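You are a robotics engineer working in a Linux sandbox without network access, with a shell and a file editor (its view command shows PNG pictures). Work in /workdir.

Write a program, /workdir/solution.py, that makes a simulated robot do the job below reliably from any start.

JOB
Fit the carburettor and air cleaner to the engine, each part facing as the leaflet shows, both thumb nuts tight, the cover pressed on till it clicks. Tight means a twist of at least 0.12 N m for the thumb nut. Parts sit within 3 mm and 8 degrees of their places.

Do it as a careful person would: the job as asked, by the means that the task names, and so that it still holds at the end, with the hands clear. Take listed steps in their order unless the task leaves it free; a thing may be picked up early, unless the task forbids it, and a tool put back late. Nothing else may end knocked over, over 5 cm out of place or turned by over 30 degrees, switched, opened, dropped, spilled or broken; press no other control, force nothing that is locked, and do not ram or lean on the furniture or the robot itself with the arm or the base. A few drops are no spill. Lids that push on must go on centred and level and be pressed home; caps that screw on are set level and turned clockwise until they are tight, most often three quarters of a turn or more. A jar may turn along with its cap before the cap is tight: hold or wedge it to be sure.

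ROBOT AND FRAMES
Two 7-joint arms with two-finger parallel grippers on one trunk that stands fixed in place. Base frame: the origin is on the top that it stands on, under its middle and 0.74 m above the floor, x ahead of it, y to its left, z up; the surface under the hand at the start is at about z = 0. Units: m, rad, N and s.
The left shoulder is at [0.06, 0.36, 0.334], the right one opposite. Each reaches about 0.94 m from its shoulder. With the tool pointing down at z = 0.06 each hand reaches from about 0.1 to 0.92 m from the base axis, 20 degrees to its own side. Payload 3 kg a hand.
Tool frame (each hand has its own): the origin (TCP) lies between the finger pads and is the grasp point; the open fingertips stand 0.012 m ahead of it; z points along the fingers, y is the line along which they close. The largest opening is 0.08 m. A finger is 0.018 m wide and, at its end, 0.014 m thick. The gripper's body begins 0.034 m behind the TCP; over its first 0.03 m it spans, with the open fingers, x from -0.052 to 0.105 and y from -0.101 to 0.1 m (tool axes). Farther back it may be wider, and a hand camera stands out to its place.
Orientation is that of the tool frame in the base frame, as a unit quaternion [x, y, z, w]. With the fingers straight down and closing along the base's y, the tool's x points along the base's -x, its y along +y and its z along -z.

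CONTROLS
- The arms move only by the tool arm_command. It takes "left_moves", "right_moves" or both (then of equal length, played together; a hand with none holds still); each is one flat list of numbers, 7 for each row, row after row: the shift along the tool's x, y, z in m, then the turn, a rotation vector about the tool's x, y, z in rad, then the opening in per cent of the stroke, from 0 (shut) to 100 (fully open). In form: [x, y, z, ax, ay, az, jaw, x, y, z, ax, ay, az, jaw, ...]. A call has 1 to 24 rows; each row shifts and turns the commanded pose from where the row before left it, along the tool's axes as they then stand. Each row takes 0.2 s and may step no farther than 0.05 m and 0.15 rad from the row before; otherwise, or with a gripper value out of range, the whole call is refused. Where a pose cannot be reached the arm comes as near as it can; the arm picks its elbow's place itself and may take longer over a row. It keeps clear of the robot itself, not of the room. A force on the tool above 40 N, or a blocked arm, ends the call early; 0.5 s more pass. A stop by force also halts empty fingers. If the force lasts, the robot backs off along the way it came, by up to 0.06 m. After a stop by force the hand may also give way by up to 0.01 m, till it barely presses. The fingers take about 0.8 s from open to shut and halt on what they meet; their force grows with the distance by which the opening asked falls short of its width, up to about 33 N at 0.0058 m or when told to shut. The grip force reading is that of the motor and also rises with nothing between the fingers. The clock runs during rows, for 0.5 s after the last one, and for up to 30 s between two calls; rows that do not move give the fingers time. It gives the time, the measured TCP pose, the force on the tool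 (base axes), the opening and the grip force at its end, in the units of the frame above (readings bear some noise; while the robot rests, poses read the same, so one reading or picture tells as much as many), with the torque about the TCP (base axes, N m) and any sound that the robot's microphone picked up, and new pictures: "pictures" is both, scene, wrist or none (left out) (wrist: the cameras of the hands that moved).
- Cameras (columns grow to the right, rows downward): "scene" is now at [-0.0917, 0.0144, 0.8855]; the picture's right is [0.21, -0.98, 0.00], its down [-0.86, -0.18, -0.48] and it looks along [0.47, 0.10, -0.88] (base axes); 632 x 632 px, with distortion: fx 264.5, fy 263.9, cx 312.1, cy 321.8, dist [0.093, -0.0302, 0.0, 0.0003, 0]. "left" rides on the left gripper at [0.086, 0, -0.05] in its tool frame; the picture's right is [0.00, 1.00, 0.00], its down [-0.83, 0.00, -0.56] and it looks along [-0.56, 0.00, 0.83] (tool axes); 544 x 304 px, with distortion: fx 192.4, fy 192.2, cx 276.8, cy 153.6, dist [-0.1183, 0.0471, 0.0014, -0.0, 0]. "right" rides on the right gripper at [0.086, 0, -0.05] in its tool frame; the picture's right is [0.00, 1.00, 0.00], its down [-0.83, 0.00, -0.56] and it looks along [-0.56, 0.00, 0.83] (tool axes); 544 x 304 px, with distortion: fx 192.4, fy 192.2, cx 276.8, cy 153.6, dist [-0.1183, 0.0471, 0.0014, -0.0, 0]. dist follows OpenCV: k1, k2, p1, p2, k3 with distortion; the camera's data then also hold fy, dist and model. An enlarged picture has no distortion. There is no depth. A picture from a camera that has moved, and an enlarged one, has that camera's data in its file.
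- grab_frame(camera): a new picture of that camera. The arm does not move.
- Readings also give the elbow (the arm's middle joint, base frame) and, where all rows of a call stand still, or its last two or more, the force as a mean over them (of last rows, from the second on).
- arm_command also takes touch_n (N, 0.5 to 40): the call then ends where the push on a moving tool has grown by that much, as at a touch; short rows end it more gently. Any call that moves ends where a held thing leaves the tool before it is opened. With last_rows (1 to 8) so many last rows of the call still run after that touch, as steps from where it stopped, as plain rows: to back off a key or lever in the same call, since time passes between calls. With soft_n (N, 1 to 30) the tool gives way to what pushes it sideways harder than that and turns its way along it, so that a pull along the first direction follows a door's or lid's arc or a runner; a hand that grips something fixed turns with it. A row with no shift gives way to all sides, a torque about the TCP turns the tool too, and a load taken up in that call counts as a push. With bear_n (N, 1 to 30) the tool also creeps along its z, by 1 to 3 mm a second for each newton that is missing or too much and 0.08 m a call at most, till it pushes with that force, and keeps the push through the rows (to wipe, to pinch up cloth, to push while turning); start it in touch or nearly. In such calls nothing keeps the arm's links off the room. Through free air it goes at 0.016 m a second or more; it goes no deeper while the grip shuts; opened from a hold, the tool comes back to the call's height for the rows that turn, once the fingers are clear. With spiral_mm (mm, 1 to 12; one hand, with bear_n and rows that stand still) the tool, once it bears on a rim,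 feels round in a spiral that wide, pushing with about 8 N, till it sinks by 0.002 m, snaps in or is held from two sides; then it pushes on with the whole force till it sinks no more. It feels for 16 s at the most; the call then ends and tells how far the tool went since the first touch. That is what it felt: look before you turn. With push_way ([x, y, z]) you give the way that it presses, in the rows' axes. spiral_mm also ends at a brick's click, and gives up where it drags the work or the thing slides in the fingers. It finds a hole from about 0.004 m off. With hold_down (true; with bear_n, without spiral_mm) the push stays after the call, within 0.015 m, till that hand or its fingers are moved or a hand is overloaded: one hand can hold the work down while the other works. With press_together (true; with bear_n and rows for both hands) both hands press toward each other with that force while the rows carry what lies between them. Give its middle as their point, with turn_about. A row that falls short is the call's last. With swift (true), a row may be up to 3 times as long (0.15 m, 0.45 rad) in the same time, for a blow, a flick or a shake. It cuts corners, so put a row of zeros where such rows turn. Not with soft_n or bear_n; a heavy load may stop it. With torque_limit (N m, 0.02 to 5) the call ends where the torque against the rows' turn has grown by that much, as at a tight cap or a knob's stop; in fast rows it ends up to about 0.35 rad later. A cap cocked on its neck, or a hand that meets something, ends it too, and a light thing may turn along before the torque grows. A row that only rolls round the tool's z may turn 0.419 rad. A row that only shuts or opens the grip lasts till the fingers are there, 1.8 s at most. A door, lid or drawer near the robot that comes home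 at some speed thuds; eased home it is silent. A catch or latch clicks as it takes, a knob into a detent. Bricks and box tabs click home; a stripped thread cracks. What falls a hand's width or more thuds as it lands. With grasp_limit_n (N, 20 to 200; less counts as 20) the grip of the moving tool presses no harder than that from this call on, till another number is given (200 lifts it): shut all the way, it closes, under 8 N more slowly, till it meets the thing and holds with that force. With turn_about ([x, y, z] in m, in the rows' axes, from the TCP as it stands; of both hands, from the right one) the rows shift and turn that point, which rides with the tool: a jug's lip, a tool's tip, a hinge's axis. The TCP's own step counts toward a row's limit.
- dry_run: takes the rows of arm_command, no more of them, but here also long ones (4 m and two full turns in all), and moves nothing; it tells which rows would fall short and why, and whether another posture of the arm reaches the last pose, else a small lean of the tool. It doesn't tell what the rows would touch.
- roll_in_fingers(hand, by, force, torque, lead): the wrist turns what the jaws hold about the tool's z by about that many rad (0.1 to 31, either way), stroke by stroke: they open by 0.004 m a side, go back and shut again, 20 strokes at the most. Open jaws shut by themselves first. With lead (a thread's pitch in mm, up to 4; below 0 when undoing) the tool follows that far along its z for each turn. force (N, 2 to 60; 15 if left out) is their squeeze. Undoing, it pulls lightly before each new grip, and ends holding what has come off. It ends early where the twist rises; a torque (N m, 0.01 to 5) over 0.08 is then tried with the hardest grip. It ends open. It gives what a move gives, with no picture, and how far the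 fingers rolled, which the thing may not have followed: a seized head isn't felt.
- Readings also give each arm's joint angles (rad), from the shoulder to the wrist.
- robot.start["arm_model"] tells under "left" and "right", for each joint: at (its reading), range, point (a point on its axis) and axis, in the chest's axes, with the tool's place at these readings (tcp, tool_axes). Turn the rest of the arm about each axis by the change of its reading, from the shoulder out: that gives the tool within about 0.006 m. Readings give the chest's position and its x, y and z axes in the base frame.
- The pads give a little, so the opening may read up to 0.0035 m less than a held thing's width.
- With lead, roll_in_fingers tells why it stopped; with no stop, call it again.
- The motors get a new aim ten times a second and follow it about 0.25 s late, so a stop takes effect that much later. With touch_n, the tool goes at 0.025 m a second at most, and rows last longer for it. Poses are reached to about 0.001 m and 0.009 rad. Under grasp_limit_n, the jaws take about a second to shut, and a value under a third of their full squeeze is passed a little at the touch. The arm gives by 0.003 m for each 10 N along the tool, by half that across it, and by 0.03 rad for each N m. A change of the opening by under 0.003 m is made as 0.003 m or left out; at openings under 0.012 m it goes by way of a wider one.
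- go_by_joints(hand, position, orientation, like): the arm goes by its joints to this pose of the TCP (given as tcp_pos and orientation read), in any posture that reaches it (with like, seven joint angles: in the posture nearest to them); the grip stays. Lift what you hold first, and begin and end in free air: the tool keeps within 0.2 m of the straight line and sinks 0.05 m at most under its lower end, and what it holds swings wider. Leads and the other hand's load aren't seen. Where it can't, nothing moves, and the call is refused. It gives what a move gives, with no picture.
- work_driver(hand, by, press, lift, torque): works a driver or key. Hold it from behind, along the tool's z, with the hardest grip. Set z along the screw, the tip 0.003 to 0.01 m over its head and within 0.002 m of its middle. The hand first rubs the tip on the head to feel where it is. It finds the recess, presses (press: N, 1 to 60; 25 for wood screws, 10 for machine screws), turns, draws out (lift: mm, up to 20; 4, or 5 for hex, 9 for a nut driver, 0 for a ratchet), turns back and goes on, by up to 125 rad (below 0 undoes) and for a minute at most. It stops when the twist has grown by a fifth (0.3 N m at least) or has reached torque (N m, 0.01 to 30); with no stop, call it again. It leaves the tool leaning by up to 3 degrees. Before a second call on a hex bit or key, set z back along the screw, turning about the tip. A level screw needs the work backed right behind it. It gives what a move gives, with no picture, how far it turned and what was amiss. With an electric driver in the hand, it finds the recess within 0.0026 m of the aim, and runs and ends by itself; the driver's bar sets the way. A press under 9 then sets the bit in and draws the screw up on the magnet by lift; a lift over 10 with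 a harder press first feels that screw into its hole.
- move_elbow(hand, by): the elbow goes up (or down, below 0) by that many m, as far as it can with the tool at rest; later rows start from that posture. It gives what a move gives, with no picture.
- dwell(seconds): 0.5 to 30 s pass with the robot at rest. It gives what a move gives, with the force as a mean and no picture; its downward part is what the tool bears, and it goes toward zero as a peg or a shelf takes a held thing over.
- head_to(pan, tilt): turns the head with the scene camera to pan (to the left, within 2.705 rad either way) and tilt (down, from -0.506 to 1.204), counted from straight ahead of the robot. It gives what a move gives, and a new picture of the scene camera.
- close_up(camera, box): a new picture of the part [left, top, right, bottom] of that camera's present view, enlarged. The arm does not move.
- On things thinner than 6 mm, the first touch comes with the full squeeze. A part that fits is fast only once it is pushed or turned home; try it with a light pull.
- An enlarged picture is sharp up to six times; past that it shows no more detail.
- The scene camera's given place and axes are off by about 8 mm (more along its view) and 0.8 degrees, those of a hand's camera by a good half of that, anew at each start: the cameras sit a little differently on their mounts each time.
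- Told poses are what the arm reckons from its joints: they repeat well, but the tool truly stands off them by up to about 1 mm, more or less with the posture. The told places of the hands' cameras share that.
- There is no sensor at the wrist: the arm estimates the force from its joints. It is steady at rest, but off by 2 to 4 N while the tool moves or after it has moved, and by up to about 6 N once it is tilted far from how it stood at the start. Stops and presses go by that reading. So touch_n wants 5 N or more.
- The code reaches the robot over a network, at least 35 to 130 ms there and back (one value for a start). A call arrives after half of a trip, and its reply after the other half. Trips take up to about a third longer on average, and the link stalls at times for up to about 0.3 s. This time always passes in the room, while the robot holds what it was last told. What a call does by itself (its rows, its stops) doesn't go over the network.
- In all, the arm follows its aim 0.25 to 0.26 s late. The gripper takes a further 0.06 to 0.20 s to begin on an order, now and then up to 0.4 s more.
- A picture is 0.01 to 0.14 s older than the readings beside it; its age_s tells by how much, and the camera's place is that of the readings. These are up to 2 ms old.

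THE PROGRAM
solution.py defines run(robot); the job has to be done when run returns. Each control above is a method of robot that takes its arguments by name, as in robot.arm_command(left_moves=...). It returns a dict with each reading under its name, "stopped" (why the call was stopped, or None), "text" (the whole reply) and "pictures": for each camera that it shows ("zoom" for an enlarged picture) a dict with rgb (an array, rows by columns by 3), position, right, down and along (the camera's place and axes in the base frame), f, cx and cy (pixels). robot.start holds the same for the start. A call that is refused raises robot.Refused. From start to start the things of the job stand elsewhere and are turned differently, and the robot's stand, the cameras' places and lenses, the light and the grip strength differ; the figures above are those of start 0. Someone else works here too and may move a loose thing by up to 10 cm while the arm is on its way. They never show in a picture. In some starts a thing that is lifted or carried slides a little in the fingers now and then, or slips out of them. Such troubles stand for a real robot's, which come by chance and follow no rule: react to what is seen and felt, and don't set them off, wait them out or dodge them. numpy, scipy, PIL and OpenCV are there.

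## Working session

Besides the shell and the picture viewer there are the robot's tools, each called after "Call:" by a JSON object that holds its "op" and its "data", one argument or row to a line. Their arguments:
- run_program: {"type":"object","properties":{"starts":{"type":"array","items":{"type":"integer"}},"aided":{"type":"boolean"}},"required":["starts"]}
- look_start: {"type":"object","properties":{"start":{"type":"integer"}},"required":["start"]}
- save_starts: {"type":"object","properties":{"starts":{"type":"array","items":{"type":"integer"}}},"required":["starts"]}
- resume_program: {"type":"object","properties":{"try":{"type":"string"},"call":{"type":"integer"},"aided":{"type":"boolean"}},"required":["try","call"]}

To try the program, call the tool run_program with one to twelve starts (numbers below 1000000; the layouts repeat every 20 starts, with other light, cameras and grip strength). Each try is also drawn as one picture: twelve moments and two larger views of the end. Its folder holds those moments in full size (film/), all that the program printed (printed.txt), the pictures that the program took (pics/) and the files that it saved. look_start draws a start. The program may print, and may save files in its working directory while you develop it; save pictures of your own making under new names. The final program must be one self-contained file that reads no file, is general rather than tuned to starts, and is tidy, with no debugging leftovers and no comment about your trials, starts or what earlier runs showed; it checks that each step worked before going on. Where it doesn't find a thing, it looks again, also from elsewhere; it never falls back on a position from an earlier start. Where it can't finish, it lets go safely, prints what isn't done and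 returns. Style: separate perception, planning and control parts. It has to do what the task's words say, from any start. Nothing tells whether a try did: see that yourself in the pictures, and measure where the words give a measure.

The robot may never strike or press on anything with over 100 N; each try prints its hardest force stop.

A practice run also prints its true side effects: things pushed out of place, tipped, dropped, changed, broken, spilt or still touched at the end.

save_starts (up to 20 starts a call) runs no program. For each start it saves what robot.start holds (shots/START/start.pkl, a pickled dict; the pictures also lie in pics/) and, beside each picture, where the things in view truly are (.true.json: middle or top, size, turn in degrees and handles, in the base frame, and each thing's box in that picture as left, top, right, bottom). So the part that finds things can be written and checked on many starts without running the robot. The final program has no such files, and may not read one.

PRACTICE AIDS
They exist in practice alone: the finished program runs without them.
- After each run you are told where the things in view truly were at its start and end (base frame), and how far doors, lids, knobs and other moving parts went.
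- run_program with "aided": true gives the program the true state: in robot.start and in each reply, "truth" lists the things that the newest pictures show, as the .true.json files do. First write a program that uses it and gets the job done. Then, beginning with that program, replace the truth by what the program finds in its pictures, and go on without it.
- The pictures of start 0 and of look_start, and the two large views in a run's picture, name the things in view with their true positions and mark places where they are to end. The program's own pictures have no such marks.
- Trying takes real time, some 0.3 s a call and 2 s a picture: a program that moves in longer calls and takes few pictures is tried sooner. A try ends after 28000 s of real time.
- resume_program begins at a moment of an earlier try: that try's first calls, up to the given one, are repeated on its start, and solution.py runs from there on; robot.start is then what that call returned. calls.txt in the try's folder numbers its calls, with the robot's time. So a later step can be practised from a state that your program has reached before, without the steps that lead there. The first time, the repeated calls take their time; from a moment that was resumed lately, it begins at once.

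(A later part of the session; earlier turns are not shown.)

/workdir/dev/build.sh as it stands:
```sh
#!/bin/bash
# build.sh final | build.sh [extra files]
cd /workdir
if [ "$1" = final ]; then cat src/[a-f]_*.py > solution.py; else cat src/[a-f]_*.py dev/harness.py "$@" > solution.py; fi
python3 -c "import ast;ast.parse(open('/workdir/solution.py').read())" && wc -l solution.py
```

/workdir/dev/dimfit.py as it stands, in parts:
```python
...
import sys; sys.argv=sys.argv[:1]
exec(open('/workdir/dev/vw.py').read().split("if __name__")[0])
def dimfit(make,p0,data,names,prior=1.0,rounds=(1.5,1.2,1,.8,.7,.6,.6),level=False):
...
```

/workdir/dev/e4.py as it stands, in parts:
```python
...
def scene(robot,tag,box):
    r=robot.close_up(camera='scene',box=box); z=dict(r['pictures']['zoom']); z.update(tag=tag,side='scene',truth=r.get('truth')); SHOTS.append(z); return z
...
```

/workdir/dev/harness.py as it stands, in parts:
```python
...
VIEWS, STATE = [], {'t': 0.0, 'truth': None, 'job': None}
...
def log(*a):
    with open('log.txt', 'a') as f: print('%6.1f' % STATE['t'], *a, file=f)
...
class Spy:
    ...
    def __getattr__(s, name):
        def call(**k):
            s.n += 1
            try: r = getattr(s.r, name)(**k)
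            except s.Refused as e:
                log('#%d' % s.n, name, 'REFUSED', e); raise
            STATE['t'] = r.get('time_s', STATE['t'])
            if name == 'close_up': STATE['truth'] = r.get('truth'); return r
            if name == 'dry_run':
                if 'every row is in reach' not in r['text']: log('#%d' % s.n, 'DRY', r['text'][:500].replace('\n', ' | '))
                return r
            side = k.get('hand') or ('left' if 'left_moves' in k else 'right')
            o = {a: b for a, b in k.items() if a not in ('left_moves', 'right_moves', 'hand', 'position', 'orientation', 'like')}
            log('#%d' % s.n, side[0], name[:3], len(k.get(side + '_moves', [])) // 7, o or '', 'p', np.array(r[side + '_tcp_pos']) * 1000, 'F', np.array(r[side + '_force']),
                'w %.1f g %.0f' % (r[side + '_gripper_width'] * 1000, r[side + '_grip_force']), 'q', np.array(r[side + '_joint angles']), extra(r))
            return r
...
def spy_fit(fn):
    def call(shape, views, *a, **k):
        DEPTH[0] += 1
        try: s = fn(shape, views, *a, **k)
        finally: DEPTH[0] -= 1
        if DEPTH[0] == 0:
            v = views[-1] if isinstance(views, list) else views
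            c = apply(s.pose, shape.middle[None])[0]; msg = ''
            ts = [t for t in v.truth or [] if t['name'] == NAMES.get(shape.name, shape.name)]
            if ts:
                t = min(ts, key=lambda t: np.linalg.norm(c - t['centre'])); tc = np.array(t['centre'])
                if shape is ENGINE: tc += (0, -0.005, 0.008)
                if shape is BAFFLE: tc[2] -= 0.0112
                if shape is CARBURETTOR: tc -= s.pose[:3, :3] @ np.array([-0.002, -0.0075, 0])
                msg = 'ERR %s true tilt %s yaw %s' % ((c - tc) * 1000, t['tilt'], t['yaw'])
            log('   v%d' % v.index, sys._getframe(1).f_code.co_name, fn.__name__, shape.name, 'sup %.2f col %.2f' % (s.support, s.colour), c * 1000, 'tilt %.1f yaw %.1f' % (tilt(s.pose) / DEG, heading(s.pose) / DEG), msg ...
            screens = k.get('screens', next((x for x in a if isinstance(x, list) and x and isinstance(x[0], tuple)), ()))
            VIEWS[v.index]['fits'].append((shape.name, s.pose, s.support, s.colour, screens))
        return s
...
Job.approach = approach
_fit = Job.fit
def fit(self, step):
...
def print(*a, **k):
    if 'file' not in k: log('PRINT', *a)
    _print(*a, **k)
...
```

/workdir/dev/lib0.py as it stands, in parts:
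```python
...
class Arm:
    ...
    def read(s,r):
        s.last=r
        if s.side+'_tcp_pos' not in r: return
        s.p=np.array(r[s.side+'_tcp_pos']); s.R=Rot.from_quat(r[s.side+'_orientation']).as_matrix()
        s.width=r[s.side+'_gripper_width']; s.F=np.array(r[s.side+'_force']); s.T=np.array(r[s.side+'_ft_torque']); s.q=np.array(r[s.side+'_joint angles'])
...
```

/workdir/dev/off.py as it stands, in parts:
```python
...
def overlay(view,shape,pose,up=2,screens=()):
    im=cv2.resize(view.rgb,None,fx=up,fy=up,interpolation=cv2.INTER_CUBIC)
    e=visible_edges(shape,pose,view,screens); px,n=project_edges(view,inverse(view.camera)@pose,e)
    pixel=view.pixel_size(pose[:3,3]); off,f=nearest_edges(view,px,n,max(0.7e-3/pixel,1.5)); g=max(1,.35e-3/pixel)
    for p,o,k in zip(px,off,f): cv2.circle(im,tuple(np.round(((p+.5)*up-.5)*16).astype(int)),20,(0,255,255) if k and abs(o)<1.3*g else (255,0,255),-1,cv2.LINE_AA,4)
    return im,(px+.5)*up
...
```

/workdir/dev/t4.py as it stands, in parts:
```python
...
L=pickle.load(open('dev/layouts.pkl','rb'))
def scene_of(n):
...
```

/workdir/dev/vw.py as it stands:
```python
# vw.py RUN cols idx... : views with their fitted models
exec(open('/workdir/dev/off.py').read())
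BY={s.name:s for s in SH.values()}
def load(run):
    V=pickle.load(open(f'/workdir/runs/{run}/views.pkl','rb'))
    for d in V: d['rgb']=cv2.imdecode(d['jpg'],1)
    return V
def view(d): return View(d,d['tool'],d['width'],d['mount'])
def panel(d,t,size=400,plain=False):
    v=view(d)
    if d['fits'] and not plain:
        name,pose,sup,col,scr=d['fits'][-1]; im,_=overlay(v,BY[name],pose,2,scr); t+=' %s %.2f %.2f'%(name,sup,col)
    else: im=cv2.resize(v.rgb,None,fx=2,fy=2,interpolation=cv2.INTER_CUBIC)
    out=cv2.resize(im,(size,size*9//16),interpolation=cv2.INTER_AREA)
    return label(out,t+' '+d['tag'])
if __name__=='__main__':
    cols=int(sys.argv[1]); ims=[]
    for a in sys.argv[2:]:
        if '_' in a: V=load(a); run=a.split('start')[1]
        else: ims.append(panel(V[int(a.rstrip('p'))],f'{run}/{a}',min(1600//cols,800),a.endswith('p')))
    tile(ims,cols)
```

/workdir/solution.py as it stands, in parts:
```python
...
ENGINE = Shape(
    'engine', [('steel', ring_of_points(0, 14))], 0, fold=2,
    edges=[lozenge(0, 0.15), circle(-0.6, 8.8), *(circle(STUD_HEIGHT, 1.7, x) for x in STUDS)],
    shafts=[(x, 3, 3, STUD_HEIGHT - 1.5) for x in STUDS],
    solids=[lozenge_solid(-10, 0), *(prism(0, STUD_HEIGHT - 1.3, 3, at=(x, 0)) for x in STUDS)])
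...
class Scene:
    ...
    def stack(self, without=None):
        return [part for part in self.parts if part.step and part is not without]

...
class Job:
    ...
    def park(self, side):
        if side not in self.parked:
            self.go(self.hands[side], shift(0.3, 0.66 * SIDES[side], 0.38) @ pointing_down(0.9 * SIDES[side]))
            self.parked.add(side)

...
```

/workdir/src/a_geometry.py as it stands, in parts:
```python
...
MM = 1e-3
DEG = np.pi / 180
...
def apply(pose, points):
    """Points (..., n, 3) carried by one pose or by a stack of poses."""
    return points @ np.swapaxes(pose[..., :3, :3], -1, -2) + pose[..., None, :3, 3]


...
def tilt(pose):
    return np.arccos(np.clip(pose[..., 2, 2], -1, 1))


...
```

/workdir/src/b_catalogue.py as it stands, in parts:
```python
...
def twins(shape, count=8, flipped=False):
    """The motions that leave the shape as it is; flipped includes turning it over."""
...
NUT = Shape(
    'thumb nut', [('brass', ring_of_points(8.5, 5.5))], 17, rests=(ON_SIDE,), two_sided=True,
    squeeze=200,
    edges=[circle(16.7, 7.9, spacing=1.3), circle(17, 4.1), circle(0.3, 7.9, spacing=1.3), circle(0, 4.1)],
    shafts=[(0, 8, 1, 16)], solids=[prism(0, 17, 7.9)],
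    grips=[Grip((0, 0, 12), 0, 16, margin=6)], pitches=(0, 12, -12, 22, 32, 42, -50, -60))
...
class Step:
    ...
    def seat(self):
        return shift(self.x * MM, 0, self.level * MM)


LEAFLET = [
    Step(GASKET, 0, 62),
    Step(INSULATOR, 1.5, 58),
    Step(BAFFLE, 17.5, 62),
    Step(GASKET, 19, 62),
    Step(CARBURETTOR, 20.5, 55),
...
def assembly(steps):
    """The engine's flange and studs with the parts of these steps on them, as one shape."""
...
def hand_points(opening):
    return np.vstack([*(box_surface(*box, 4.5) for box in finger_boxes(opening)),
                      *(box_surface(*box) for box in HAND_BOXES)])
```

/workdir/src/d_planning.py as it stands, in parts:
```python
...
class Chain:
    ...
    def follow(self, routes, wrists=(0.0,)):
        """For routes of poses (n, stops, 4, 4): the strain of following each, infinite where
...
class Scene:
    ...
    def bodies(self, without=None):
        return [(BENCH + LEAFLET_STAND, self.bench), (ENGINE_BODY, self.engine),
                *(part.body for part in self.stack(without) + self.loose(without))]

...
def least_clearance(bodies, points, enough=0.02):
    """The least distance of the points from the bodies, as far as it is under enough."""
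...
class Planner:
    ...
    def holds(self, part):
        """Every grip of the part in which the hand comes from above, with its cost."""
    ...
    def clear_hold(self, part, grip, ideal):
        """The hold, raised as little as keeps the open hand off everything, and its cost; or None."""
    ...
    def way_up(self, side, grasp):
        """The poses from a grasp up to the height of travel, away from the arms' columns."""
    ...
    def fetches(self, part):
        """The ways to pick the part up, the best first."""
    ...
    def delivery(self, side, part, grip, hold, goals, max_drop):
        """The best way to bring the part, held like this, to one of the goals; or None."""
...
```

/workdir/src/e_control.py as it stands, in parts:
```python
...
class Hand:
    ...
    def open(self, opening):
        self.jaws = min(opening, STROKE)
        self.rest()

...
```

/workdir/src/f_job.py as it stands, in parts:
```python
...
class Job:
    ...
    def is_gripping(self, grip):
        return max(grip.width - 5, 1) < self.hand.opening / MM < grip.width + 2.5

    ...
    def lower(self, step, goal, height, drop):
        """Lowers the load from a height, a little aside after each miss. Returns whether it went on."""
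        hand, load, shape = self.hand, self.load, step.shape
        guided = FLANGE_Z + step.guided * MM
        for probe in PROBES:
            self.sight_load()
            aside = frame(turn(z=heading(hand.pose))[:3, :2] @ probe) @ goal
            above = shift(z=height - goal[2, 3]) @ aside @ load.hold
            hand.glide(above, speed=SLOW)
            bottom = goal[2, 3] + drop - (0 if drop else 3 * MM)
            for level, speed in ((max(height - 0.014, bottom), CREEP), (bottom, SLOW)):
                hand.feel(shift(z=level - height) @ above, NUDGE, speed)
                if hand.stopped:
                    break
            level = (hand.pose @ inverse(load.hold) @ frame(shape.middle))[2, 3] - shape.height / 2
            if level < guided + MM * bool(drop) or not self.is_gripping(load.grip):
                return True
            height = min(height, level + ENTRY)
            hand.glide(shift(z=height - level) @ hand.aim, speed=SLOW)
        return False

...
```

```bash
cd /workdir && python3 - <<'EOF'
def sub(path, old, new):
    s=open(path).read()
    assert s.count(old)==1, (path, s.count(old), old)
    open(path,'w').write(s.replace(old,new))
sub('src/f_job.py',"            if level < guided + MM * bool(drop) or not self.is_gripping(load.grip):","            if not hand.stopped or level < guided or not self.is_gripping(load.grip):")
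EOF
cat > dev/t10.py <<'EOF'
import sys; sys.argv=sys.argv[:1]
exec(open('/workdir/dev/t4.py').read().split("if __name__")[0])
for n in range(20):
    print(n,[(t['centre'],t['tilt'],t['yaw']) for t in L[n] if t['name']=='thumb nut'])
n=0; sc=scene_of(n); pl=Planner(pickle.load(open(f'shots/{n}/start.pkl','rb')),sc)
for step,part in list(zip(LEAFLET,sc.parts))[:6]: part.pose=sc.seat(step); part.step=step
part=sc.parts[6]; print(part.pose); step=LEAFLET[6]
H=list(pl.holds(part)); print(len(H))
for g,h,c in H:
    gr=part.pose@h
    if abs(gr[2,1])<.05: print('rel %.0f tilt %.0f'%(180-tilt(h)/DEG,180-tilt(gr)/DEG),gr[:3,0],pl.clear_hold(part,g,h) is not None, least_clearance(sc.bodies(part),apply(gr,hand_points(g.opening)))*1000)
for f in pl.fetches(part):
    print(f.side,f.cost,pl.delivery(f.side,part,f.grip,f.hold,[sc.seat(step)@t for t in twins(NUT)],.009))
EOF
python3 dev/t10.py
```

```text
0 [([0.206, 0.206, 0.008], 90, -90.0), ([0.185, 0.012, 0.009], 0, -80.0)]
1 [([0.382, 0.365, 0.019], 0, 5.0), ([0.185, 0.073, 0.009], 0, 144.0)]
2 [([0.286, 0.106, 0.019], 0, -172.0), ([0.229, -0.039, 0.019], 0, -91.0)]
3 [([0.262, 0.11, 0.019], 0, -90.0), ([0.201, -0.115, 0.009], 0, -100.0)]
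4 [([0.33, 0.256, 0.019], 0, 81.0), ([0.174, -0.205, 0.009], 0, -173.0)]
5 [([0.256, -0.016, 0.019], 0, 81.0), ([0.207, -0.146, 0.009], 0, -154.0)]
6 [([0.442, 0.271, 0.019], 0, 10.0), ([0.18, 0.026, 0.009], 0, 162.0)]
7 [([0.33, 0.222, 0.019], 0, -81.0), ([0.26, -0.151, 0.019], 0, 40.0)]
8 [([0.41, 0.362, 0.019], 0, -158.0), ([0.208, 0.064, 0.009], 0, 29.0)]
9 [([0.234, 0.151, 0.019], 0, -140.0), ([0.205, 0.017, 0.009], 0, 17.0)]
10 [([0.272, 0.252, 0.019], 0, -76.0), ([0.27, 0.16, 0.019], 0, -115.0)]
11 [([0.318, 0.314, 0.019], 0, 118.0), ([0.175, -0.044, 0.009], 0, -179.0)]
12 [([0.375, 0.338, 0.019], 0, -75.0), ([0.182, -0.015, 0.009], 0, 108.0)]
13 [([0.247, 0.145, 0.019], 0, -126.0), ([0.236, 0.041, 0.019], 0, -146.0)]
14 [([0.253, 0.131, 0.019], 0, 75.0), ([0.167, -0.121, 0.009], 0, 9.0)]
15 [([0.366, 0.37, 0.019], 0, 46.0), ([0.247, 0.028, 0.019], 0, -79.0)]
16 [([0.287, 0.132, 0.019], 0, -2.0), ([0.194, 0.059, 0.009], 0, -163.0)]
17 [([0.233, -0.058, 0.019], 0, 115.0), ([0.178, -0.143, 0.009], 0, -46.0)]
18 [([0.28, 0.132, 0.019], 0, -107.0), ([0.274, 0.044, 0.019], 0, 93.0)]
19 [([0.229, -0.096, 0.019], 0, -42.0)]
[[ 0.    0.   -1.    0.21]
 [-1.    0.   -0.    0.21]
 [ 0.    1.    0.    0.01]
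 [ 0.    0.    0.    1.  ]]
14
rel 42 tilt 48 [-0.67  0.   -0.74] False -1.0
rel 50 tilt 40 [ 0.77 -0.    0.64] False -1.0
rel 60 tilt 30 [ 0.87 -0.    0.5 ] True -0.8301270189221971
rel 130 tilt 40 [-0.77 -0.    0.64] False -1.0
rel 120 tilt 30 [-0.87 -0.    0.5 ] True -0.8301270189221971
rel 138 tilt 48 [ 0.67 -0.   -0.74] False -1.0
```

```bash
cd /workdir && cat >> dev/t10.py <<'EOF'
for g,h,c in H:
    r=pl.clear_hold(part,g,h)
    if r:
        for side,ch in pl.chains.items():
            route=np.array([pl.way_up(side,part.pose@r[0])])
            print(side,(part.pose@r[0])[:3,0],route[0,-1,:3,3],[ch.follow(route[:,:k],(0,2.5,-2.5))[0][0].round(2) for k in (1,3,6)],[round(least_clearance(sc.bodies(part)+pl.columns,apply(p,hand_points(g.opening)))*1000,1) for p in route[0]])
EOF
python3 dev/t10.py | tail -5; python3 - <<'EOF'
import cv2
im=cv2.imread('/workdir/start0/pics/000_scene.png'); print(im.shape)
cv2.imwrite('/workdir/pics/a.png',cv2.resize(im[230:430,150:450],None,fx=4,fy=4,interpolation=cv2.INTER_CUBIC))
EOF
```

```text
rel 138 tilt 48 [ 0.67 -0.   -0.74] False -1.0
left [ 0.87 -0.    0.5 ] [0.24 0.08 0.3 ] [np.float64(1.62), np.float64(inf), np.float64(inf)] [np.float64(2.2), np.float64(-6.2), np.float64(-22.4), 20.0, 20.0, 20.0]
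right [ 0.87 -0.    0.5 ] [0.21 0.12 0.3 ] [np.float64(0.09), np.float64(0.09), np.float64(0.12)] [np.float64(2.2), np.float64(-6.2), np.float64(-22.4), np.float64(9.5), 20.0, 20.0]
left [-0.87 -0.    0.5 ] [0.32 0.15 0.3 ] [np.float64(0.51), np.float64(0.52), np.float64(0.52)] [np.float64(2.2), np.float64(2.0), np.float64(-0.4), np.float64(3.8), 20.0, 20.0]
right [-0.87 -0.    0.5 ] [0.28 0.19 0.3 ] [np.float64(0.12), np.float64(0.12), np.float64(0.12)] [np.float64(2.2), np.float64(2.0), np.float64(-0.4), np.float64(2.8), 20.0, 20.0]
(632, 632, 3)
```

View /workdir/pics/a.png

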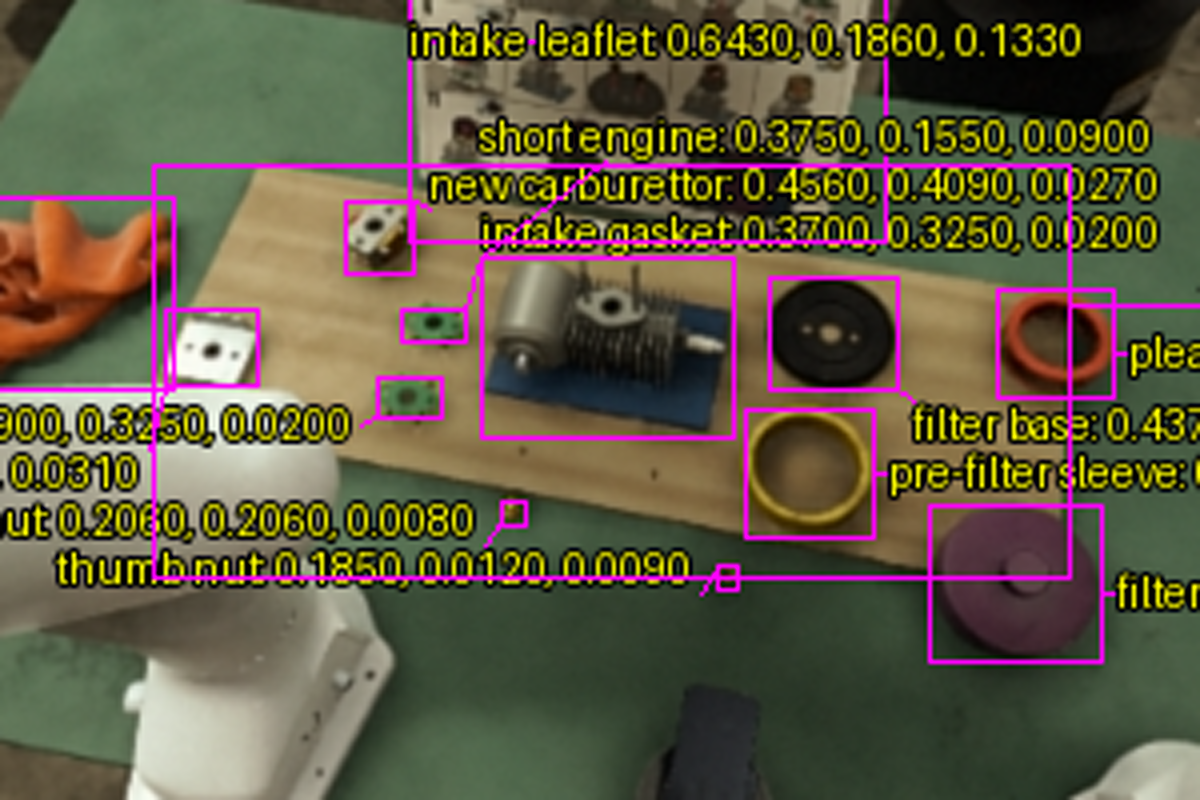

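```bash
cd /workdir && cat > dev/x2.py <<'EOF'
# no nuts; zoom on the leaflet
LEAFLET[:] = [s for s in LEAFLET if s.shape is not NUT]
_search = Job.search
def search(self, parts):
    _search(self, parts)
    if len(parts) > 1:
        self.park(self.hand.side); self.parked.discard(self.hand.side)
        robot = self.hand.robot; p = robot.start['pictures']['scene']; y = self.scene.bench[1, 3]
        pts = np.array([(x, y + dy, z) for x, z in ((.55, 0), (.73, .27)) for dy in (-.22, .25)]) - p['position']
        c = pts @ np.array([p['right'], p['down'], p['along']]).T; px = c[:, :2] / c[:, 2:] * p['f'] + (p['cx'], p['cy'])
        lo, hi = px.min(0), px.max(0)
        im = robot.close_up(camera='scene', box=[int(v) for v in (*lo, *hi)])['pictures']['zoom']['rgb']
        cv2.imwrite('leaflet.png', im[..., ::-1])
Job.search = search
EOF
python3 - <<'EOF'
s=open('/workdir/dev/harness.py').read()
s=s.replace("            side = k.get('hand')","            if s.n == 1: log(sorted(r))\n            side = k.get('hand')")
s=s.replace("if shape is ENGINE: tc","if shape.name == 'engine': tc")
s=s.replace("VIEWS[v.index]['fits'].append((shape.name, s.pose, s.support, s.colour, screens))","VIEWS[v.index]['fits'].append((shape.name if shape.name != 'engine' else len(STATE['job'].scene.stack()), s.pose, s.support, s.colour, screens))")
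s=s.replace("_fit = Job.fit","_init = Job.__init__\ndef init(self, robot): _init(self, robot); STATE['job'] = self\nJob.__init__ = init\n_fit = Job.fit")
open('/workdir/dev/harness.py','w').write(s)
s=open('/workdir/dev/vw.py').read()
s=s.replace("overlay(v,BY[name],pose,2,scr)","overlay(v,BY[name] if name in BY else assembly(tuple(STEPS[:name])),pose,2,scr)")
s=s.replace("def load(run):\n","STEPS=list(LEAFLET)\ndef load(run):\n    STEPS[:]=[s for s in LEAFLET if s.shape is not NUT or '= thumb nut' in open(f'/workdir/runs/{run}/log.txt').read()]\n")
open('/workdir/dev/vw.py','w').write(s)
EOF
dev/build.sh dev/x2.py; python3 -m pyflakes solution.py 2>/dev/null | head
```

```text
1686 solution.py
```

Call:
{"op": "run_program", "data": {
  "starts": [40,41,42,44,48,49,50,53,54,55,58,59],
  "aided": true
}}

```text
start 40: the program ran to its end; ended at 364 s after 293 calls; force stops 1, the hardest at 46 N; side effects: none; picture: runs/017_start40/film.png
truly, at the start (base frame, m): intake gasket middle [0.29, 0.325, 0.02], turned -90.0 degrees; baffle plate middle [0.299, 0.515, 0.031], turned -90.0 degrees; intake gasket middle [0.37, 0.325, 0.02], turned -90.0 degrees; new carburettor middle [0.456, 0.409, 0.027], turned 158.0 degrees; filter base middle [0.437, -0.045, 0.017], turned -90.0 degrees; pleated element middle [0.458, -0.244, 0.026], turned -144.0 degrees; pre-filter sleeve middle [0.288, -0.04, 0.025], turned -90.0 degrees; thumb nut middle [0.206, 0.206, 0.008], turned -90.0 degrees; thumb nut middle [0.185, 0.012, 0.009], turned -80.0 degrees; filter cover middle [0.224, -0.217, 0.035], turned 141.0 degrees; intake leaflet middle [0.643, 0.186, 0.133], turned -89.0 degrees; short engine middle [0.375, 0.155, 0.09], turned -90.0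 degrees; intake kit board middle [0.375, 0.15, 0.01], turned -90.0 degrees; towel middle [0.338, 0.704, 0.022], its own corners [[0.307, 0.786, 0.003], [0.23, 0.709, 0.008], [0.449, 0.648, 0.003], [0.395, 0.774, 0.021]], 25% lying open
truly, at the end (base frame, m): intake gasket middle [0.375, 0.15, 0.118], turned -91.0 degrees; baffle plate middle [0.374, 0.15, 0.127], turned -91.0 degrees; intake gasket middle [0.375, 0.15, 0.099], turned 90.0 degrees; new carburettor middle [0.368, 0.152, 0.136], turned -91.0 degrees; filter base middle [0.376, 0.149, 0.16], turned -90.0 degrees; pre-filter sleeve middle [0.375, 0.149, 0.172], turned -93.0 degrees; thumb nut middle [0.206, 0.206, 0.008], turned -90.0 degrees; thumb nut middle [0.185, 0.012, 0.009], turned -80.0 degrees; filter cover middle [0.376, 0.149, 0.185], turned 92.0 degrees; short engine middle [0.375, 0.155, 0.09], turned -90.0 degrees; intake kit board middle [0.375, 0.15, 0.01], turned -90.0 degrees; intake leaflet middle [0.643, 0.186, 0.133], turned -89.0 degrees
insulator block: there is no way to take hold of it
insulator block: it needs a fresh grip
NOT SEATED
The carburettor and the air cleaner are fitted.

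start 41: the program ran to its end; ended at 303 s after 260 calls; force stops 0; side effects: none; picture: runs/017_start41/film.png
truly, at the start (base frame, m): intake gasket middle [0.29, 0.225, 0.02], turned -90.0 degrees; baffle plate middle [0.299, 0.415, 0.031], turned -90.0 degrees; intake gasket middle [0.37, 0.225, 0.02], turned -90.0 degrees; new carburettor middle [0.455, 0.32, 0.027], turned -156.0 degrees; filter base middle [0.437, -0.145, 0.017], turned -90.0 degrees; pleated element middle [0.516, -0.302, 0.026], turned -96.0 degrees; pre-filter sleeve middle [0.288, -0.14, 0.025], turned -90.0 degrees; thumb nut middle [0.382, 0.365, 0.019], turned 5.0 degrees; thumb nut middle [0.185, 0.073, 0.009], turned 144.0 degrees; filter cover middle [0.271, -0.307, 0.038], turned -143.0 degrees; intake leaflet middle [0.645, 0.05, 0.133], turned -90.0 degrees; short engine middle [0.375, 0.055, 0.09], turned -90.0 degrees; intake kit board middle [0.375, 0.05, 0.01], turned -90.0 degrees; towel middle [0.338, 0.604, 0.022], its own corners [[0.307, 0.686, 0.003], [0.23, 0.609, 0.008], [0.449, 0.548, 0.003], [0.395, 0.674, 0.021]], 25% lying open
truly, at the end (base frame, m): intake gasket middle [0.375, 0.049, 0.099], turned -90.0 degrees; baffle plate middle [0.375, 0.049, 0.127], turned -90.0 degrees; intake gasket middle [0.375, 0.05, 0.118], turned -90.0 degrees; new carburettor middle [0.369, 0.052, 0.136], turned -90.0 degrees; filter base middle [0.375, 0.05, 0.16], turned -90.0 degrees; pleated element middle [0.375, 0.051, 0.173], turned -49.0 degrees; pre-filter sleeve middle [0.376, 0.051, 0.172], turned -135.0 degrees; thumb nut middle [0.382, 0.365, 0.019], turned 5.0 degrees; thumb nut middle [0.185, 0.073, 0.009], turned 144.0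 degrees; filter cover middle [0.375, 0.05, 0.185], turned -51.0 degrees; short engine middle [0.375, 0.055, 0.09], turned -90.0 degrees; intake kit board middle [0.375, 0.05, 0.01], turned -90.0 degrees; intake leaflet middle [0.645, 0.05, 0.133], turned -90.0 degrees; towel middle [0.338, 0.604, 0.022], its own corners [[0.307, 0.686, 0.003], [0.23, 0.609, 0.008], [0.449, 0.548, 0.003], [0.395, 0.674, 0.021]], 25% lying open
NOT SEATED
The carburettor and the air cleaner are fitted.

start 42: the program ran to its end; ended at 340 s after 292 calls; force stops 0; side effects: none; picture: runs/017_start42/film.png
truly, at the start (base frame, m): intake gasket middle [0.29, 0.225, 0.02], turned -90.0 degrees; insulator block middle [0.217, 0.388, 0.015], turned 115.0 degrees; baffle plate middle [0.299, 0.415, 0.031], turned -90.0 degrees; intake gasket middle [0.37, 0.225, 0.02], turned -90.0 degrees; new carburettor middle [0.428, 0.365, 0.027], turned 95.0 degrees; filter base middle [0.437, -0.145, 0.017], turned -90.0 degrees; pleated element middle [0.462, -0.328, 0.026], turned 109.0 degrees; pre-filter sleeve middle [0.233, -0.131, 0.025], turned 93.0 degrees; thumb nut middle [0.286, 0.106, 0.019], turned -172.0 degrees; thumb nut middle [0.229, -0.039, 0.019], turned -91.0 degrees; filter cover middle [0.254, -0.317, 0.037], turned 65.0 degrees; intake leaflet middle [0.648, 0.048, 0.133], turned -92.0 degrees; short engine middle [0.375, 0.055, 0.09], turned -90.0 degrees; intake kit board middle [0.375, 0.05, 0.01], turned -90.0 degrees
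truly, at the end (base frame, m): intake gasket middle [0.375, 0.05, 0.118], turned -90.0 degrees; new carburettor middle [0.369, 0.053, 0.136], turned -90.0 degrees; filter base middle [0.375, 0.05, 0.16], turned -91.0 degrees; pleated element middle [0.375, 0.05, 0.173], turned 155.0 degrees; thumb nut middle [0.286, 0.106, 0.019], turned -172.0 degrees; thumb nut middle [0.229, -0.039, 0.019], turned -91.0 degrees; filter cover middle [0.375, 0.05, 0.185], turned 16.0 degrees; short engine middle [0.375, 0.055, 0.09], turned -90.0 degrees; intake leaflet middle [0.648, 0.048, 0.133], turned -92.0 degrees; intake kit board middle [0.375, 0.05, 0.01], turned -90.0 degrees
insulator block: it lies otherwise than it seemed
insulator block: it lies otherwise than it seemed
NOT SEATED
NOT SEATED
NOT SEATED
carburettor: it lies otherwise than it seemed
carburettor: it lies otherwise than it seemed
NOT SEATED
NOT SEATED
NOT SEATED
The carburettor and the air cleaner are fitted.

start 44: the program ran to its end; ended at 342 s after 270 calls; force stops 1, the hardest at 45 N; side effects: none; picture: runs/017_start44/film.png
truly, at the start (base frame, m): intake gasket middle [0.29, 0.125, 0.02], turned -90.0 degrees; insulator block middle [0.22, 0.259, 0.016], turned -110.0 degrees; baffle plate middle [0.299, 0.315, 0.031], turned -90.0 degrees; intake gasket middle [0.37, 0.125, 0.02], turned -90.0 degrees; new carburettor middle [0.441, 0.238, 0.027], turned 149.0 degrees; filter base middle [0.437, -0.245, 0.017], turned -90.0 degrees; pleated element middle [0.471, -0.375, 0.026], turned 74.0 degrees; pre-filter sleeve middle [0.288, -0.24, 0.025], turned -90.0 degrees; thumb nut middle [0.33, 0.256, 0.019], turned 81.0 degrees; thumb nut middle [0.174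, -0.205, 0.009], turned -173.0 degrees; filter cover middle [0.259, -0.398, 0.038], turned -136.0 degrees; intake leaflet middle [0.643, -0.029, 0.133], turned -91.0 degrees; short engine middle [0.375, -0.045, 0.09], turned -90.0 degrees
truly, at the end (base frame, m): intake gasket middle [0.375, -0.05, 0.118], turned -90.0 degrees; new carburettor middle [0.368, -0.048, 0.136], turned -90.0 degrees; filter base middle [0.375, -0.05, 0.16], turned -90.0 degrees; pleated element middle [0.376, -0.05, 0.173], turned 121.0 degrees; thumb nut middle [0.33, 0.256, 0.019], turned 81.0 degrees; thumb nut middle [0.174, -0.205, 0.009], turned -173.0 degrees; filter cover middle [0.375, -0.05, 0.185], turned -90.0 degrees; short engine middle [0.375, -0.045, 0.09], turned -90.0 degrees; intake leaflet middle [0.643, -0.029, 0.133], turned -91.0 degrees; intake kit board middle [0.375, -0.05, 0.01], turned -90.0 degrees; towel middle [0.338, 0.504, 0.022], its own corners [[0.307, 0.586, 0.003], [0.23, 0.509, 0.008], [0.449, 0.448, 0.003], [0.395, 0.574, 0.021]], 25% lying open
NOT SEATED
NOT SEATED
The carburettor and the air cleaner are fitted.

start 48: the program ran to its end; ended at 118 s after 108 calls; force stops 0; side effects: none; picture: runs/017_start48/film.png
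truly, at the start (base frame, m): intake gasket middle [0.29, 0.225, 0.02], turned -90.0 degrees; insulator block middle [0.212, 0.394, 0.015], turned 47.0 degrees; baffle plate middle [0.299, 0.415, 0.031], turned -90.0 degrees; intake gasket middle [0.37, 0.225, 0.02], turned -90.0 degrees; new carburettor middle [0.475, 0.379, 0.027], turned 83.0 degrees; filter base middle [0.437, -0.145, 0.017], turned -90.0 degrees; pleated element middle [0.509, -0.349, 0.024], turned 54.0 degrees; pre-filter sleeve middle [0.288, -0.14, 0.025], turned -90.0 degrees; thumb nut middle [0.41, 0.362, 0.019], turned -158.0 degrees; thumb nut middle [0.208, 0.064, 0.009], turned 29.0 degrees; filter cover middle [0.257, -0.322, 0.037], turned 150.0 degrees; intake leaflet middle [0.641, 0.075, 0.133], turned -91.0 degrees; short engine middle [0.375, 0.055, 0.09], turned -90.0 degrees
truly, at the end (base frame, m): intake gasket middle [0.29, 0.225, 0.02], turned -90.0 degrees; insulator block middle [0.162, 0.33, 0.008], turned 78.0 degrees; baffle plate middle [0.299, 0.415, 0.031], turned -90.0 degrees; intake gasket middle [0.375, 0.051, 0.099], turned -90.0 degrees; new carburettor middle [0.475, 0.379, 0.027], turned 83.0 degrees; filter base middle [0.437, -0.145, 0.017], turned -90.0 degrees; pleated element middle [0.509, -0.349, 0.024], turned 54.0 degrees; pre-filter sleeve middle [0.288, -0.14, 0.025], turned -90.0 degrees; thumb nut middle [0.41, 0.362, 0.019], turned -158.0 degrees; thumb nut middle [0.208, 0.064, 0.009], turned 29.0 degrees; filter cover middle [0.257, -0.322, 0.037], turned 150.0 degrees; short engine middle [0.375, 0.055, 0.09], turned -90.0 degrees; intake kit board middle [0.375, 0.05, 0.01], turned -90.0 degrees; towel middle [0.338, 0.604, 0.022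], its own corners [[0.307, 0.686, 0.003], [0.23, 0.609, 0.008], [0.449, 0.548, 0.003], [0.395, 0.674, 0.021]], 25% lying open
insulator block: it lies otherwise than it seemed
insulator block: it is no longer where it was
insulator block: there is no way to take hold of it
insulator block: there is no way to take hold of it
insulator block: there is no way to take hold of it
insulator block: there is no way to take hold of it
insulator block: there is no way to take hold of it
insulator block: there is no way to take hold of it
Stopped: the insulator block would not go on. Not fitted: insulator block, baffle plate, gasket, carburettor, filter base, filter element, pre-filter sleeve, filter cover.

start 49: the program ran to its end; ended at 180 s after 159 calls; force stops 0; side effects: none; picture: runs/017_start49/film.png
truly, at the start (base frame, m): intake gasket middle [0.29, 0.225, 0.02], turned -90.0 degrees; insulator block middle [0.214, 0.257, 0.015], turned -21.0 degrees; baffle plate middle [0.299, 0.415, 0.031], turned -90.0 degrees; intake gasket middle [0.37, 0.225, 0.02], turned -90.0 degrees; new carburettor middle [0.48, 0.317, 0.027], turned 7.0 degrees; filter base middle [0.437, -0.145, 0.017], turned -90.0 degrees; pleated element middle [0.521, -0.345, 0.023], turned -138.0 degrees; pre-filter sleeve middle [0.288, -0.14, 0.025], turned -90.0 degrees; thumb nut middle [0.234, 0.151, 0.019], turned -140.0 degrees; thumb nut middle [0.205, 0.017, 0.009], turned 17.0 degrees; filter cover middle [0.236, -0.322, 0.036], turned -93.0 degrees; intake leaflet middle [0.648, 0.045, 0.133], turned -90.0 degrees; short engine middle [0.375, 0.055, 0.09], turned -90.0 degrees
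truly, at the end (base frame, m): baffle plate middle [0.374, 0.051, 0.128], turned -90.0 degrees; intake gasket middle [0.375, 0.05, 0.118], turned -90.0 degrees; new carburettor middle [0.48, 0.317, 0.027], turned 7.0 degrees; filter base middle [0.437, -0.145, 0.017], turned -90.0 degrees; pleated element middle [0.521, -0.345, 0.023], turned -138.0 degrees; pre-filter sleeve middle [0.288, -0.14, 0.025], turned -90.0 degrees; thumb nut middle [0.234, 0.151, 0.019], turned -140.0 degrees; thumb nut middle [0.205, 0.017, 0.009], turned 17.0 degrees; filter cover middle [0.236, -0.322, 0.036], turned -93.0 degrees; short engine middle [0.375, 0.055, 0.09], turned -90.0 degrees; intake leaflet middle [0.648, 0.045, 0.133], turned -90.0 degrees; intake kit board middle [0.375, 0.05, 0.01], turned -90.0 degrees; towel middle [0.338, 0.604, 0.022], its own corners [[0.307, 0.686, 0.003], [0.23, 0.609, 0.008], [0.449, 0.548, 0.003], [0.395, 0.674, 0.021]], 25% lying open
carburettor: there is no way to take hold of it
carburettor: there is no way to take hold of it
carburettor: there is no way to take hold of it
carburettor: there is no way to take hold of it
carburettor: there is no way to take hold of it
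carburettor: there is no way to take hold of it
carburettor: there is no way to take hold of it
carburettor: there is no way to take hold of it
Stopped: the carburettor would not go on. Not fitted: carburettor, filter base, filter element, pre-filter sleeve, filter cover.

start 50: the program ran to its end; ended at 267 s after 229 calls; force stops 0; side effects: none; picture: runs/017_start50/film.png
truly, at the start (base frame, m): intake gasket middle [0.29, 0.325, 0.02], turned -90.0 degrees; insulator block middle [0.247, 0.443, 0.018], turned -173.0 degrees; baffle plate middle [0.299, 0.515, 0.031], turned -90.0 degrees; intake gasket middle [0.37, 0.325, 0.02], turned -90.0 degrees; new carburettor middle [0.444, 0.398, 0.027], turned 71.0 degrees; filter base middle [0.457, -0.045, 0.017], turned 1.0 degrees; pleated element middle [0.457, -0.217, 0.026], turned -147.0 degrees; pre-filter sleeve middle [0.288, -0.04, 0.025], turned -90.0 degrees; thumb nut middle [0.272, 0.252, 0.019], turned -76.0 degrees; thumb nut middle [0.27, 0.16, 0.019], turned -115.0 degrees; filter cover middle [0.195, -0.211, 0.034], turned 136.0 degrees; short engine middle [0.375, 0.155, 0.09], turned -90.0 degrees; intake leaflet middle [0.645, 0.227, 0.133], turned -90.0 degrees; intake kit board middle [0.375, 0.15, 0.01], turned -90.0 degrees
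truly, at the end (base frame, m): intake gasket middle [0.375, 0.15, 0.099], turned -90.0 degrees; insulator block middle [0.375, 0.15, 0.107], turned 91.0 degrees; baffle plate middle [0.374, 0.15, 0.127], turned -89.0 degrees; intake gasket middle [0.375, 0.15, 0.118], turned 90.0 degrees; new carburettor middle [0.444, 0.397, 0.027], turned 71.0 degrees; filter base middle [0.457, -0.045, 0.017], turned 1.0 degrees; pleated element middle [0.457, -0.217, 0.026], turned -147.0 degrees; pre-filter sleeve middle [0.288, -0.04, 0.025], turned -90.0 degrees; thumb nut middle [0.272, 0.252, 0.019], turned -76.0 degrees; thumb nut middle [0.27, 0.16, 0.019], turned -115.0 degrees; filter cover middle [0.195, -0.211, 0.034], turned 136.0 degrees; intake leaflet middle [0.645, 0.227, 0.133], turned -90.0 degrees; short engine middle [0.375, 0.155, 0.09], turned -90.0 degrees; intake kit board middle [0.375, 0.15, 0.01], turned -90.0 degrees; towel middle [0.338, 0.704, 0.022], its own corners [[0.307, 0.786, 0.003], [0.23, 0.709, 0.008], [0.449, 0.648, 0.003], [0.395, 0.774, 0.021]], 25% lying open
carburettor: it lies otherwise than it seemed
carburettor: it lies otherwise than it seemed
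carburettor: it lies otherwise than it seemed
carburettor: it lies otherwise than it seemed
carburettor: the arm met something
carburettor: it lies otherwise than it seemed
carburettor: it lies otherwise than it seemed
carburettor: it lies otherwise than it seemed
Stopped: the carburettor would not go on. Not fitted: carburettor, filter base, filter element, pre-filter sleeve, filter cover.

start 53: the program ran to its end; ended at 376 s after 304 calls; force stops 1, the hardest at 41 N; side effects: none; picture: runs/017_start53/film.png
truly, at the start (base frame, m): intake gasket middle [0.29, 0.225, 0.02], turned -90.0 degrees; insulator block middle [0.209, 0.316, 0.014], turned -43.0 degrees; baffle plate middle [0.299, 0.415, 0.031], turned -90.0 degrees; intake gasket middle [0.37, 0.225, 0.02], turned -90.0 degrees; new carburettor middle [0.427, 0.361, 0.027], turned -44.0 degrees; filter base middle [0.437, -0.145, 0.017], turned -90.0 degrees; pleated element middle [0.469, -0.331, 0.026], turned -60.0 degrees; pre-filter sleeve middle [0.278, -0.132, 0.025], turned 16.0 degrees; thumb nut middle [0.247, 0.145, 0.019], turned -126.0 degrees; thumb nut middle [0.236, 0.041, 0.019], turned -146.0 degrees; filter cover middle [0.268, -0.366, 0.035], turned 31.0 degrees; intake leaflet middle [0.647, 0.017, 0.133], turned -90.0 degrees; short engine middle [0.375, 0.055, 0.09], turned -90.0 degrees; intake kit board middle [0.375, 0.05, 0.01], turned -90.0 degrees
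truly, at the end (base frame, m): baffle plate middle [0.375, 0.05, 0.127], turned -90.0 degrees; intake gasket middle [0.375, 0.05, 0.099], turned -90.0 degrees; new carburettor middle [0.369, 0.052, 0.136], turned -91.0 degrees; filter base middle [0.375, 0.05, 0.16], turned -90.0 degrees; pleated element middle [0.375, 0.05, 0.173], turned -17.0 degrees; pre-filter sleeve middle [0.374, 0.05, 0.172], turned -29.0 degrees; thumb nut middle [0.247, 0.145, 0.019], turned -126.0 degrees; thumb nut middle [0.236, 0.041, 0.019], turned -146.0 degrees; filter cover middle [0.375, 0.05, 0.185], turned 128.0 degrees; short engine middle [0.375, 0.055, 0.09], turned -90.0 degrees; intake kit board middle [0.375, 0.05, 0.01], turned -90.0 degrees; towel middle [0.338, 0.604, 0.022], its own corners [[0.307, 0.686, 0.003], [0.23, 0.609, 0.008], [0.449, 0.548, 0.003], [0.395, 0.674, 0.021]], 25% lying open; intake leaflet middle [0.647, 0.017, 0.133], turned -90.0 degrees
baffle plate: the arm met something
baffle plate: there is no way to take hold of it
carburettor: it lies otherwise than it seemed
carburettor: it lies otherwise than it seemed
The carburettor and the air cleaner are fitted.

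start 54: the program ran to its end; ended at 306 s after 256 calls; force stops 1, the hardest at 41 N; side effects: none; picture: runs/017_start54/film.png
truly, at the start (base frame, m): intake gasket middle [0.29, 0.225, 0.02], turned -90.0 degrees; insulator block middle [0.214, 0.399, 0.014], turned -78.0 degrees; baffle plate middle [0.299, 0.415, 0.031], turned -90.0 degrees; intake gasket middle [0.37, 0.225, 0.02], turned -90.0 degrees; new carburettor middle [0.475, 0.357, 0.027], turned -40.0 degrees; filter base middle [0.437, -0.145, 0.017], turned -90.0 degrees; pleated element middle [0.521, -0.294, 0.026], turned 57.0 degrees; pre-filter sleeve middle [0.288, -0.14, 0.025], turned -90.0 degrees; thumb nut middle [0.253, 0.131, 0.019], turned 75.0 degrees; thumb nut middle [0.167, -0.121, 0.009], turned 9.0 degrees; filter cover middle [0.293, -0.377, 0.036], turned -16.0 degrees; intake leaflet middle [0.64, 0.069, 0.133], turned -89.0 degrees; short engine middle [0.375, 0.055, 0.09], turned -90.0 degrees; intake kit board middle [0.375, 0.05, 0.01], turned -90.0 degrees
truly, at the end (base frame, m): intake gasket middle [0.375, 0.05, 0.099], turned -89.0 degrees; new carburettor middle [0.369, 0.052, 0.136], turned -89.0 degrees; filter base middle [0.375, 0.05, 0.16], turned -90.0 degrees; pleated element middle [0.376, 0.049, 0.173], turned 100.0 degrees; pre-filter sleeve middle [0.375, 0.049, 0.172], turned -137.0 degrees; thumb nut middle [0.253, 0.131, 0.019], turned 75.0 degrees; thumb nut middle [0.167, -0.121, 0.009], turned 9.0 degrees; filter cover middle [0.375, 0.05, 0.185], turned 69.0 degrees; short engine middle [0.375, 0.055, 0.09], turned -90.0 degrees; intake leaflet middle [0.64, 0.069, 0.133], turned -89.0 degrees; intake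 kit board middle [0.375, 0.05, 0.01], turned -90.0 degrees; towel middle [0.338, 0.604, 0.022], its own corners [[0.307, 0.686, 0.003], [0.23, 0.609, 0.008], [0.449, 0.548, 0.003], [0.395, 0.674, 0.021]], 25% lying open
NOT SEATED
The carburettor and the air cleaner are fitted.

start 55: the program ran to its end; ended at 368 s after 305 calls; force stops 1, the hardest at 47 N; side effects: none; picture: runs/017_start55/film.png
truly, at the start (base frame, m): intake gasket middle [0.29, 0.225, 0.02], turned -90.0 degrees; insulator block middle [0.259, 0.327, 0.018], turned 37.0 degrees; baffle plate middle [0.299, 0.415, 0.031], turned -90.0 degrees; intake gasket middle [0.37, 0.225, 0.02], turned -90.0 degrees; new carburettor middle [0.488, 0.348, 0.027], turned -156.0 degrees; filter base middle [0.437, -0.145, 0.017], turned -90.0 degrees; pleated element middle [0.463, -0.307, 0.026], turned -172.0 degrees; pre-filter sleeve middle [0.288, -0.14, 0.025], turned -90.0 degrees; thumb nut middle [0.366, 0.37, 0.019], turned 46.0 degrees; thumb nut middle [0.247, 0.028, 0.019], turned -79.0 degrees; filter cover middle [0.238, -0.366, 0.034], turned 91.0 degrees; intake leaflet middle [0.64, 0.034, 0.133], turned -91.0 degrees; short engine middle [0.375, 0.055, 0.09], turned -90.0 degrees; intake kit board middle [0.375, 0.05, 0.01], turned -90.0 degrees; towel middle [0.338, 0.604, 0.022], its own corners [[0.307, 0.686, 0.003], [0.23, 0.609, 0.008], [0.449, 0.548, 0.003], [0.395, 0.674, 0.021]], 25% lying open
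truly, at the end (base frame, m): intake gasket middle [0.375, 0.05, 0.099], turned -90.0 degrees; baffle plate middle [0.374, 0.05, 0.127], turned -90.0 degrees; intake gasket middle [0.375, 0.049, 0.118], turned -90.0 degrees; new carburettor middle [0.369, 0.052, 0.136], turned -90.0 degrees; filter base middle [0.376, 0.05, 0.16], turned -90.0 degrees; pleated element middle [0.376, 0.05, 0.173], turned -131.0 degrees; pre-filter sleeve middle [0.375, 0.05, 0.172], turned -140.0 degrees; thumb nut middle [0.366, 0.37, 0.019], turned 46.0 degrees; thumb nut middle [0.247, 0.028, 0.019], turned -79.0 degrees; filter cover middle [0.376, 0.05, 0.185], turned -174.0 degrees; short engine middle [0.375, 0.055, 0.09], turned -90.0 degrees; intake kit board middle [0.375, 0.05, 0.01], turned -90.0 degrees; intake leaflet middle [0.64, 0.034, 0.133], turned -91.0 degrees; towel middle [0.338, 0.604, 0.022], its own corners [[0.307, 0.686, 0.003], [0.23, 0.609, 0.008], [0.449, 0.548, 0.003], [0.395, 0.674, 0.021]], 25% lying open
NOT SEATED
NOT SEATED
NOT SEATED
filter element: the arm met something
filter cover: it is no longer where it was
The carburettor and the air cleaner are fitted.

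start 58: the program ran to its end; ended at 246 s after 209 calls; force stops 0; side effects: none; picture: runs/017_start58/film.png
truly, at the start (base frame, m): intake gasket middle [0.29, 0.225, 0.02], turned -90.0 degrees; insulator block middle [0.216, 0.177, 0.015], turned -107.0 degrees; baffle plate middle [0.299, 0.415, 0.031], turned -90.0 degrees; intake gasket middle [0.37, 0.225, 0.02], turned -90.0 degrees; new carburettor middle [0.46, 0.28, 0.027], turned -33.0 degrees; filter base middle [0.437, -0.145, 0.017], turned -90.0 degrees; pleated element middle [0.532, -0.318, 0.025], turned -80.0 degrees; pre-filter sleeve middle [0.288, -0.14, 0.025], turned -90.0 degrees; thumb nut middle [0.28, 0.132, 0.019], turned -107.0 degrees; thumb nut middle [0.274, 0.044, 0.019], turned 93.0 degrees; filter cover middle [0.242, -0.34, 0.035], turned -19.0 degrees; intake leaflet middle [0.647, 0.031, 0.133], turned -90.0 degrees; short engine middle [0.375, 0.055, 0.09], turned -90.0 degrees
truly, at the end (base frame, m): intake gasket middle [0.375, 0.05, 0.118], turned -89.0 degrees; baffle plate middle [0.374, 0.049, 0.127], turned -90.0 degrees; new carburettor middle [0.46, 0.28, 0.027], turned -33.0 degrees; filter base middle [0.437, -0.145, 0.017], turned -90.0 degrees; pleated element middle [0.532, -0.318, 0.025], turned -80.0 degrees; pre-filter sleeve middle [0.288, -0.14, 0.025], turned -90.0 degrees; thumb nut middle [0.28, 0.132, 0.019], turned -107.0 degrees; thumb nut middle [0.274, 0.044, 0.019], turned 93.0 degrees; filter cover middle [0.242, -0.34, 0.035], turned -19.0 degrees; short engine middle [0.375, 0.055, 0.09], turned -90.0 degrees; intake leaflet middle [0.647, 0.031, 0.133], turned -90.0 degrees; intake kit board middle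 [0.375, 0.05, 0.01], turned -90.0 degrees; towel middle [0.338, 0.604, 0.022], its own corners [[0.307, 0.686, 0.003], [0.23, 0.609, 0.008], [0.449, 0.548, 0.003], [0.395, 0.674, 0.021]], 25% lying open
carburettor: it lies otherwise than it seemed
carburettor: it lies otherwise than it seemed
carburettor: it lies otherwise than it seemed
carburettor: it lies otherwise than it seemed
carburettor: it lies otherwise than it seemed
carburettor: it lies otherwise than it seemed
carburettor: it lies otherwise than it seemed
carburettor: it lies otherwise than it seemed
Stopped: the carburettor would not go on. Not fitted: carburettor, filter base, filter element, pre-filter sleeve, filter cover.

start 59: the program ran to its end; ended at 312 s after 265 calls; force stops 0; side effects: none; picture: runs/017_start59/film.png
truly, at the start (base frame, m): intake gasket middle [0.29, 0.025, 0.02], turned -90.0 degrees; insulator block middle [0.262, 0.129, 0.018], turned 147.0 degrees; baffle plate middle [0.299, 0.215, 0.031], turned -90.0 degrees; intake gasket middle [0.37, 0.025, 0.02], turned -90.0 degrees; new carburettor middle [0.441, 0.158, 0.027], turned -155.0 degrees; filter base middle [0.437, -0.345, 0.017], turned -90.0 degrees; pleated element middle [0.505, -0.548, 0.024], turned -114.0 degrees; pre-filter sleeve middle [0.288, -0.34, 0.025], turned -90.0 degrees; thumb nut middle [0.229, -0.096, 0.019], turned -42.0 degrees; thumb nut middle [0.228, -0.162, 0.019], turned -72.0 degrees; filter cover middle [0.279, -0.555, 0.037], turned -176.0 degrees; intake leaflet middle [0.644, -0.129, 0.133], turned -91.0 degrees; short engine middle [0.375, -0.145, 0.09], turned -90.0 degrees; intake kit board middle [0.375, -0.15, 0.01], turned -90.0 degrees
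truly, at the end (base frame, m): intake gasket middle [0.375, -0.149, 0.118], turned -90.0 degrees; new carburettor middle [0.368, -0.148, 0.136], turned -90.0 degrees; filter base middle [0.375, -0.15, 0.16], turned -90.0 degrees; pleated element middle [0.375, -0.15, 0.173], turned -25.0 degrees; thumb nut middle [0.229, -0.096, 0.019], turned -42.0 degrees; thumb nut middle [0.228, -0.162, 0.019], turned -72.0 degrees; filter cover middle [0.375, -0.15, 0.185], turned -47.0 degrees; short engine middle [0.375, -0.145, 0.09], turned -90.0 degrees; intake kit board middle [0.375, -0.15, 0.01], turned -90.0 degrees; intake leaflet middle [0.644, -0.129, 0.133], turned -91.0 degrees; towel middle [0.338, 0.404, 0.022], its own corners [[0.307, 0.486, 0.003], [0.23, 0.409, 0.008], [0.449, 0.348, 0.003], [0.395, 0.474, 0.021]], 25% lying open
NOT SEATED
The carburettor and the air cleaner are fitted.
```

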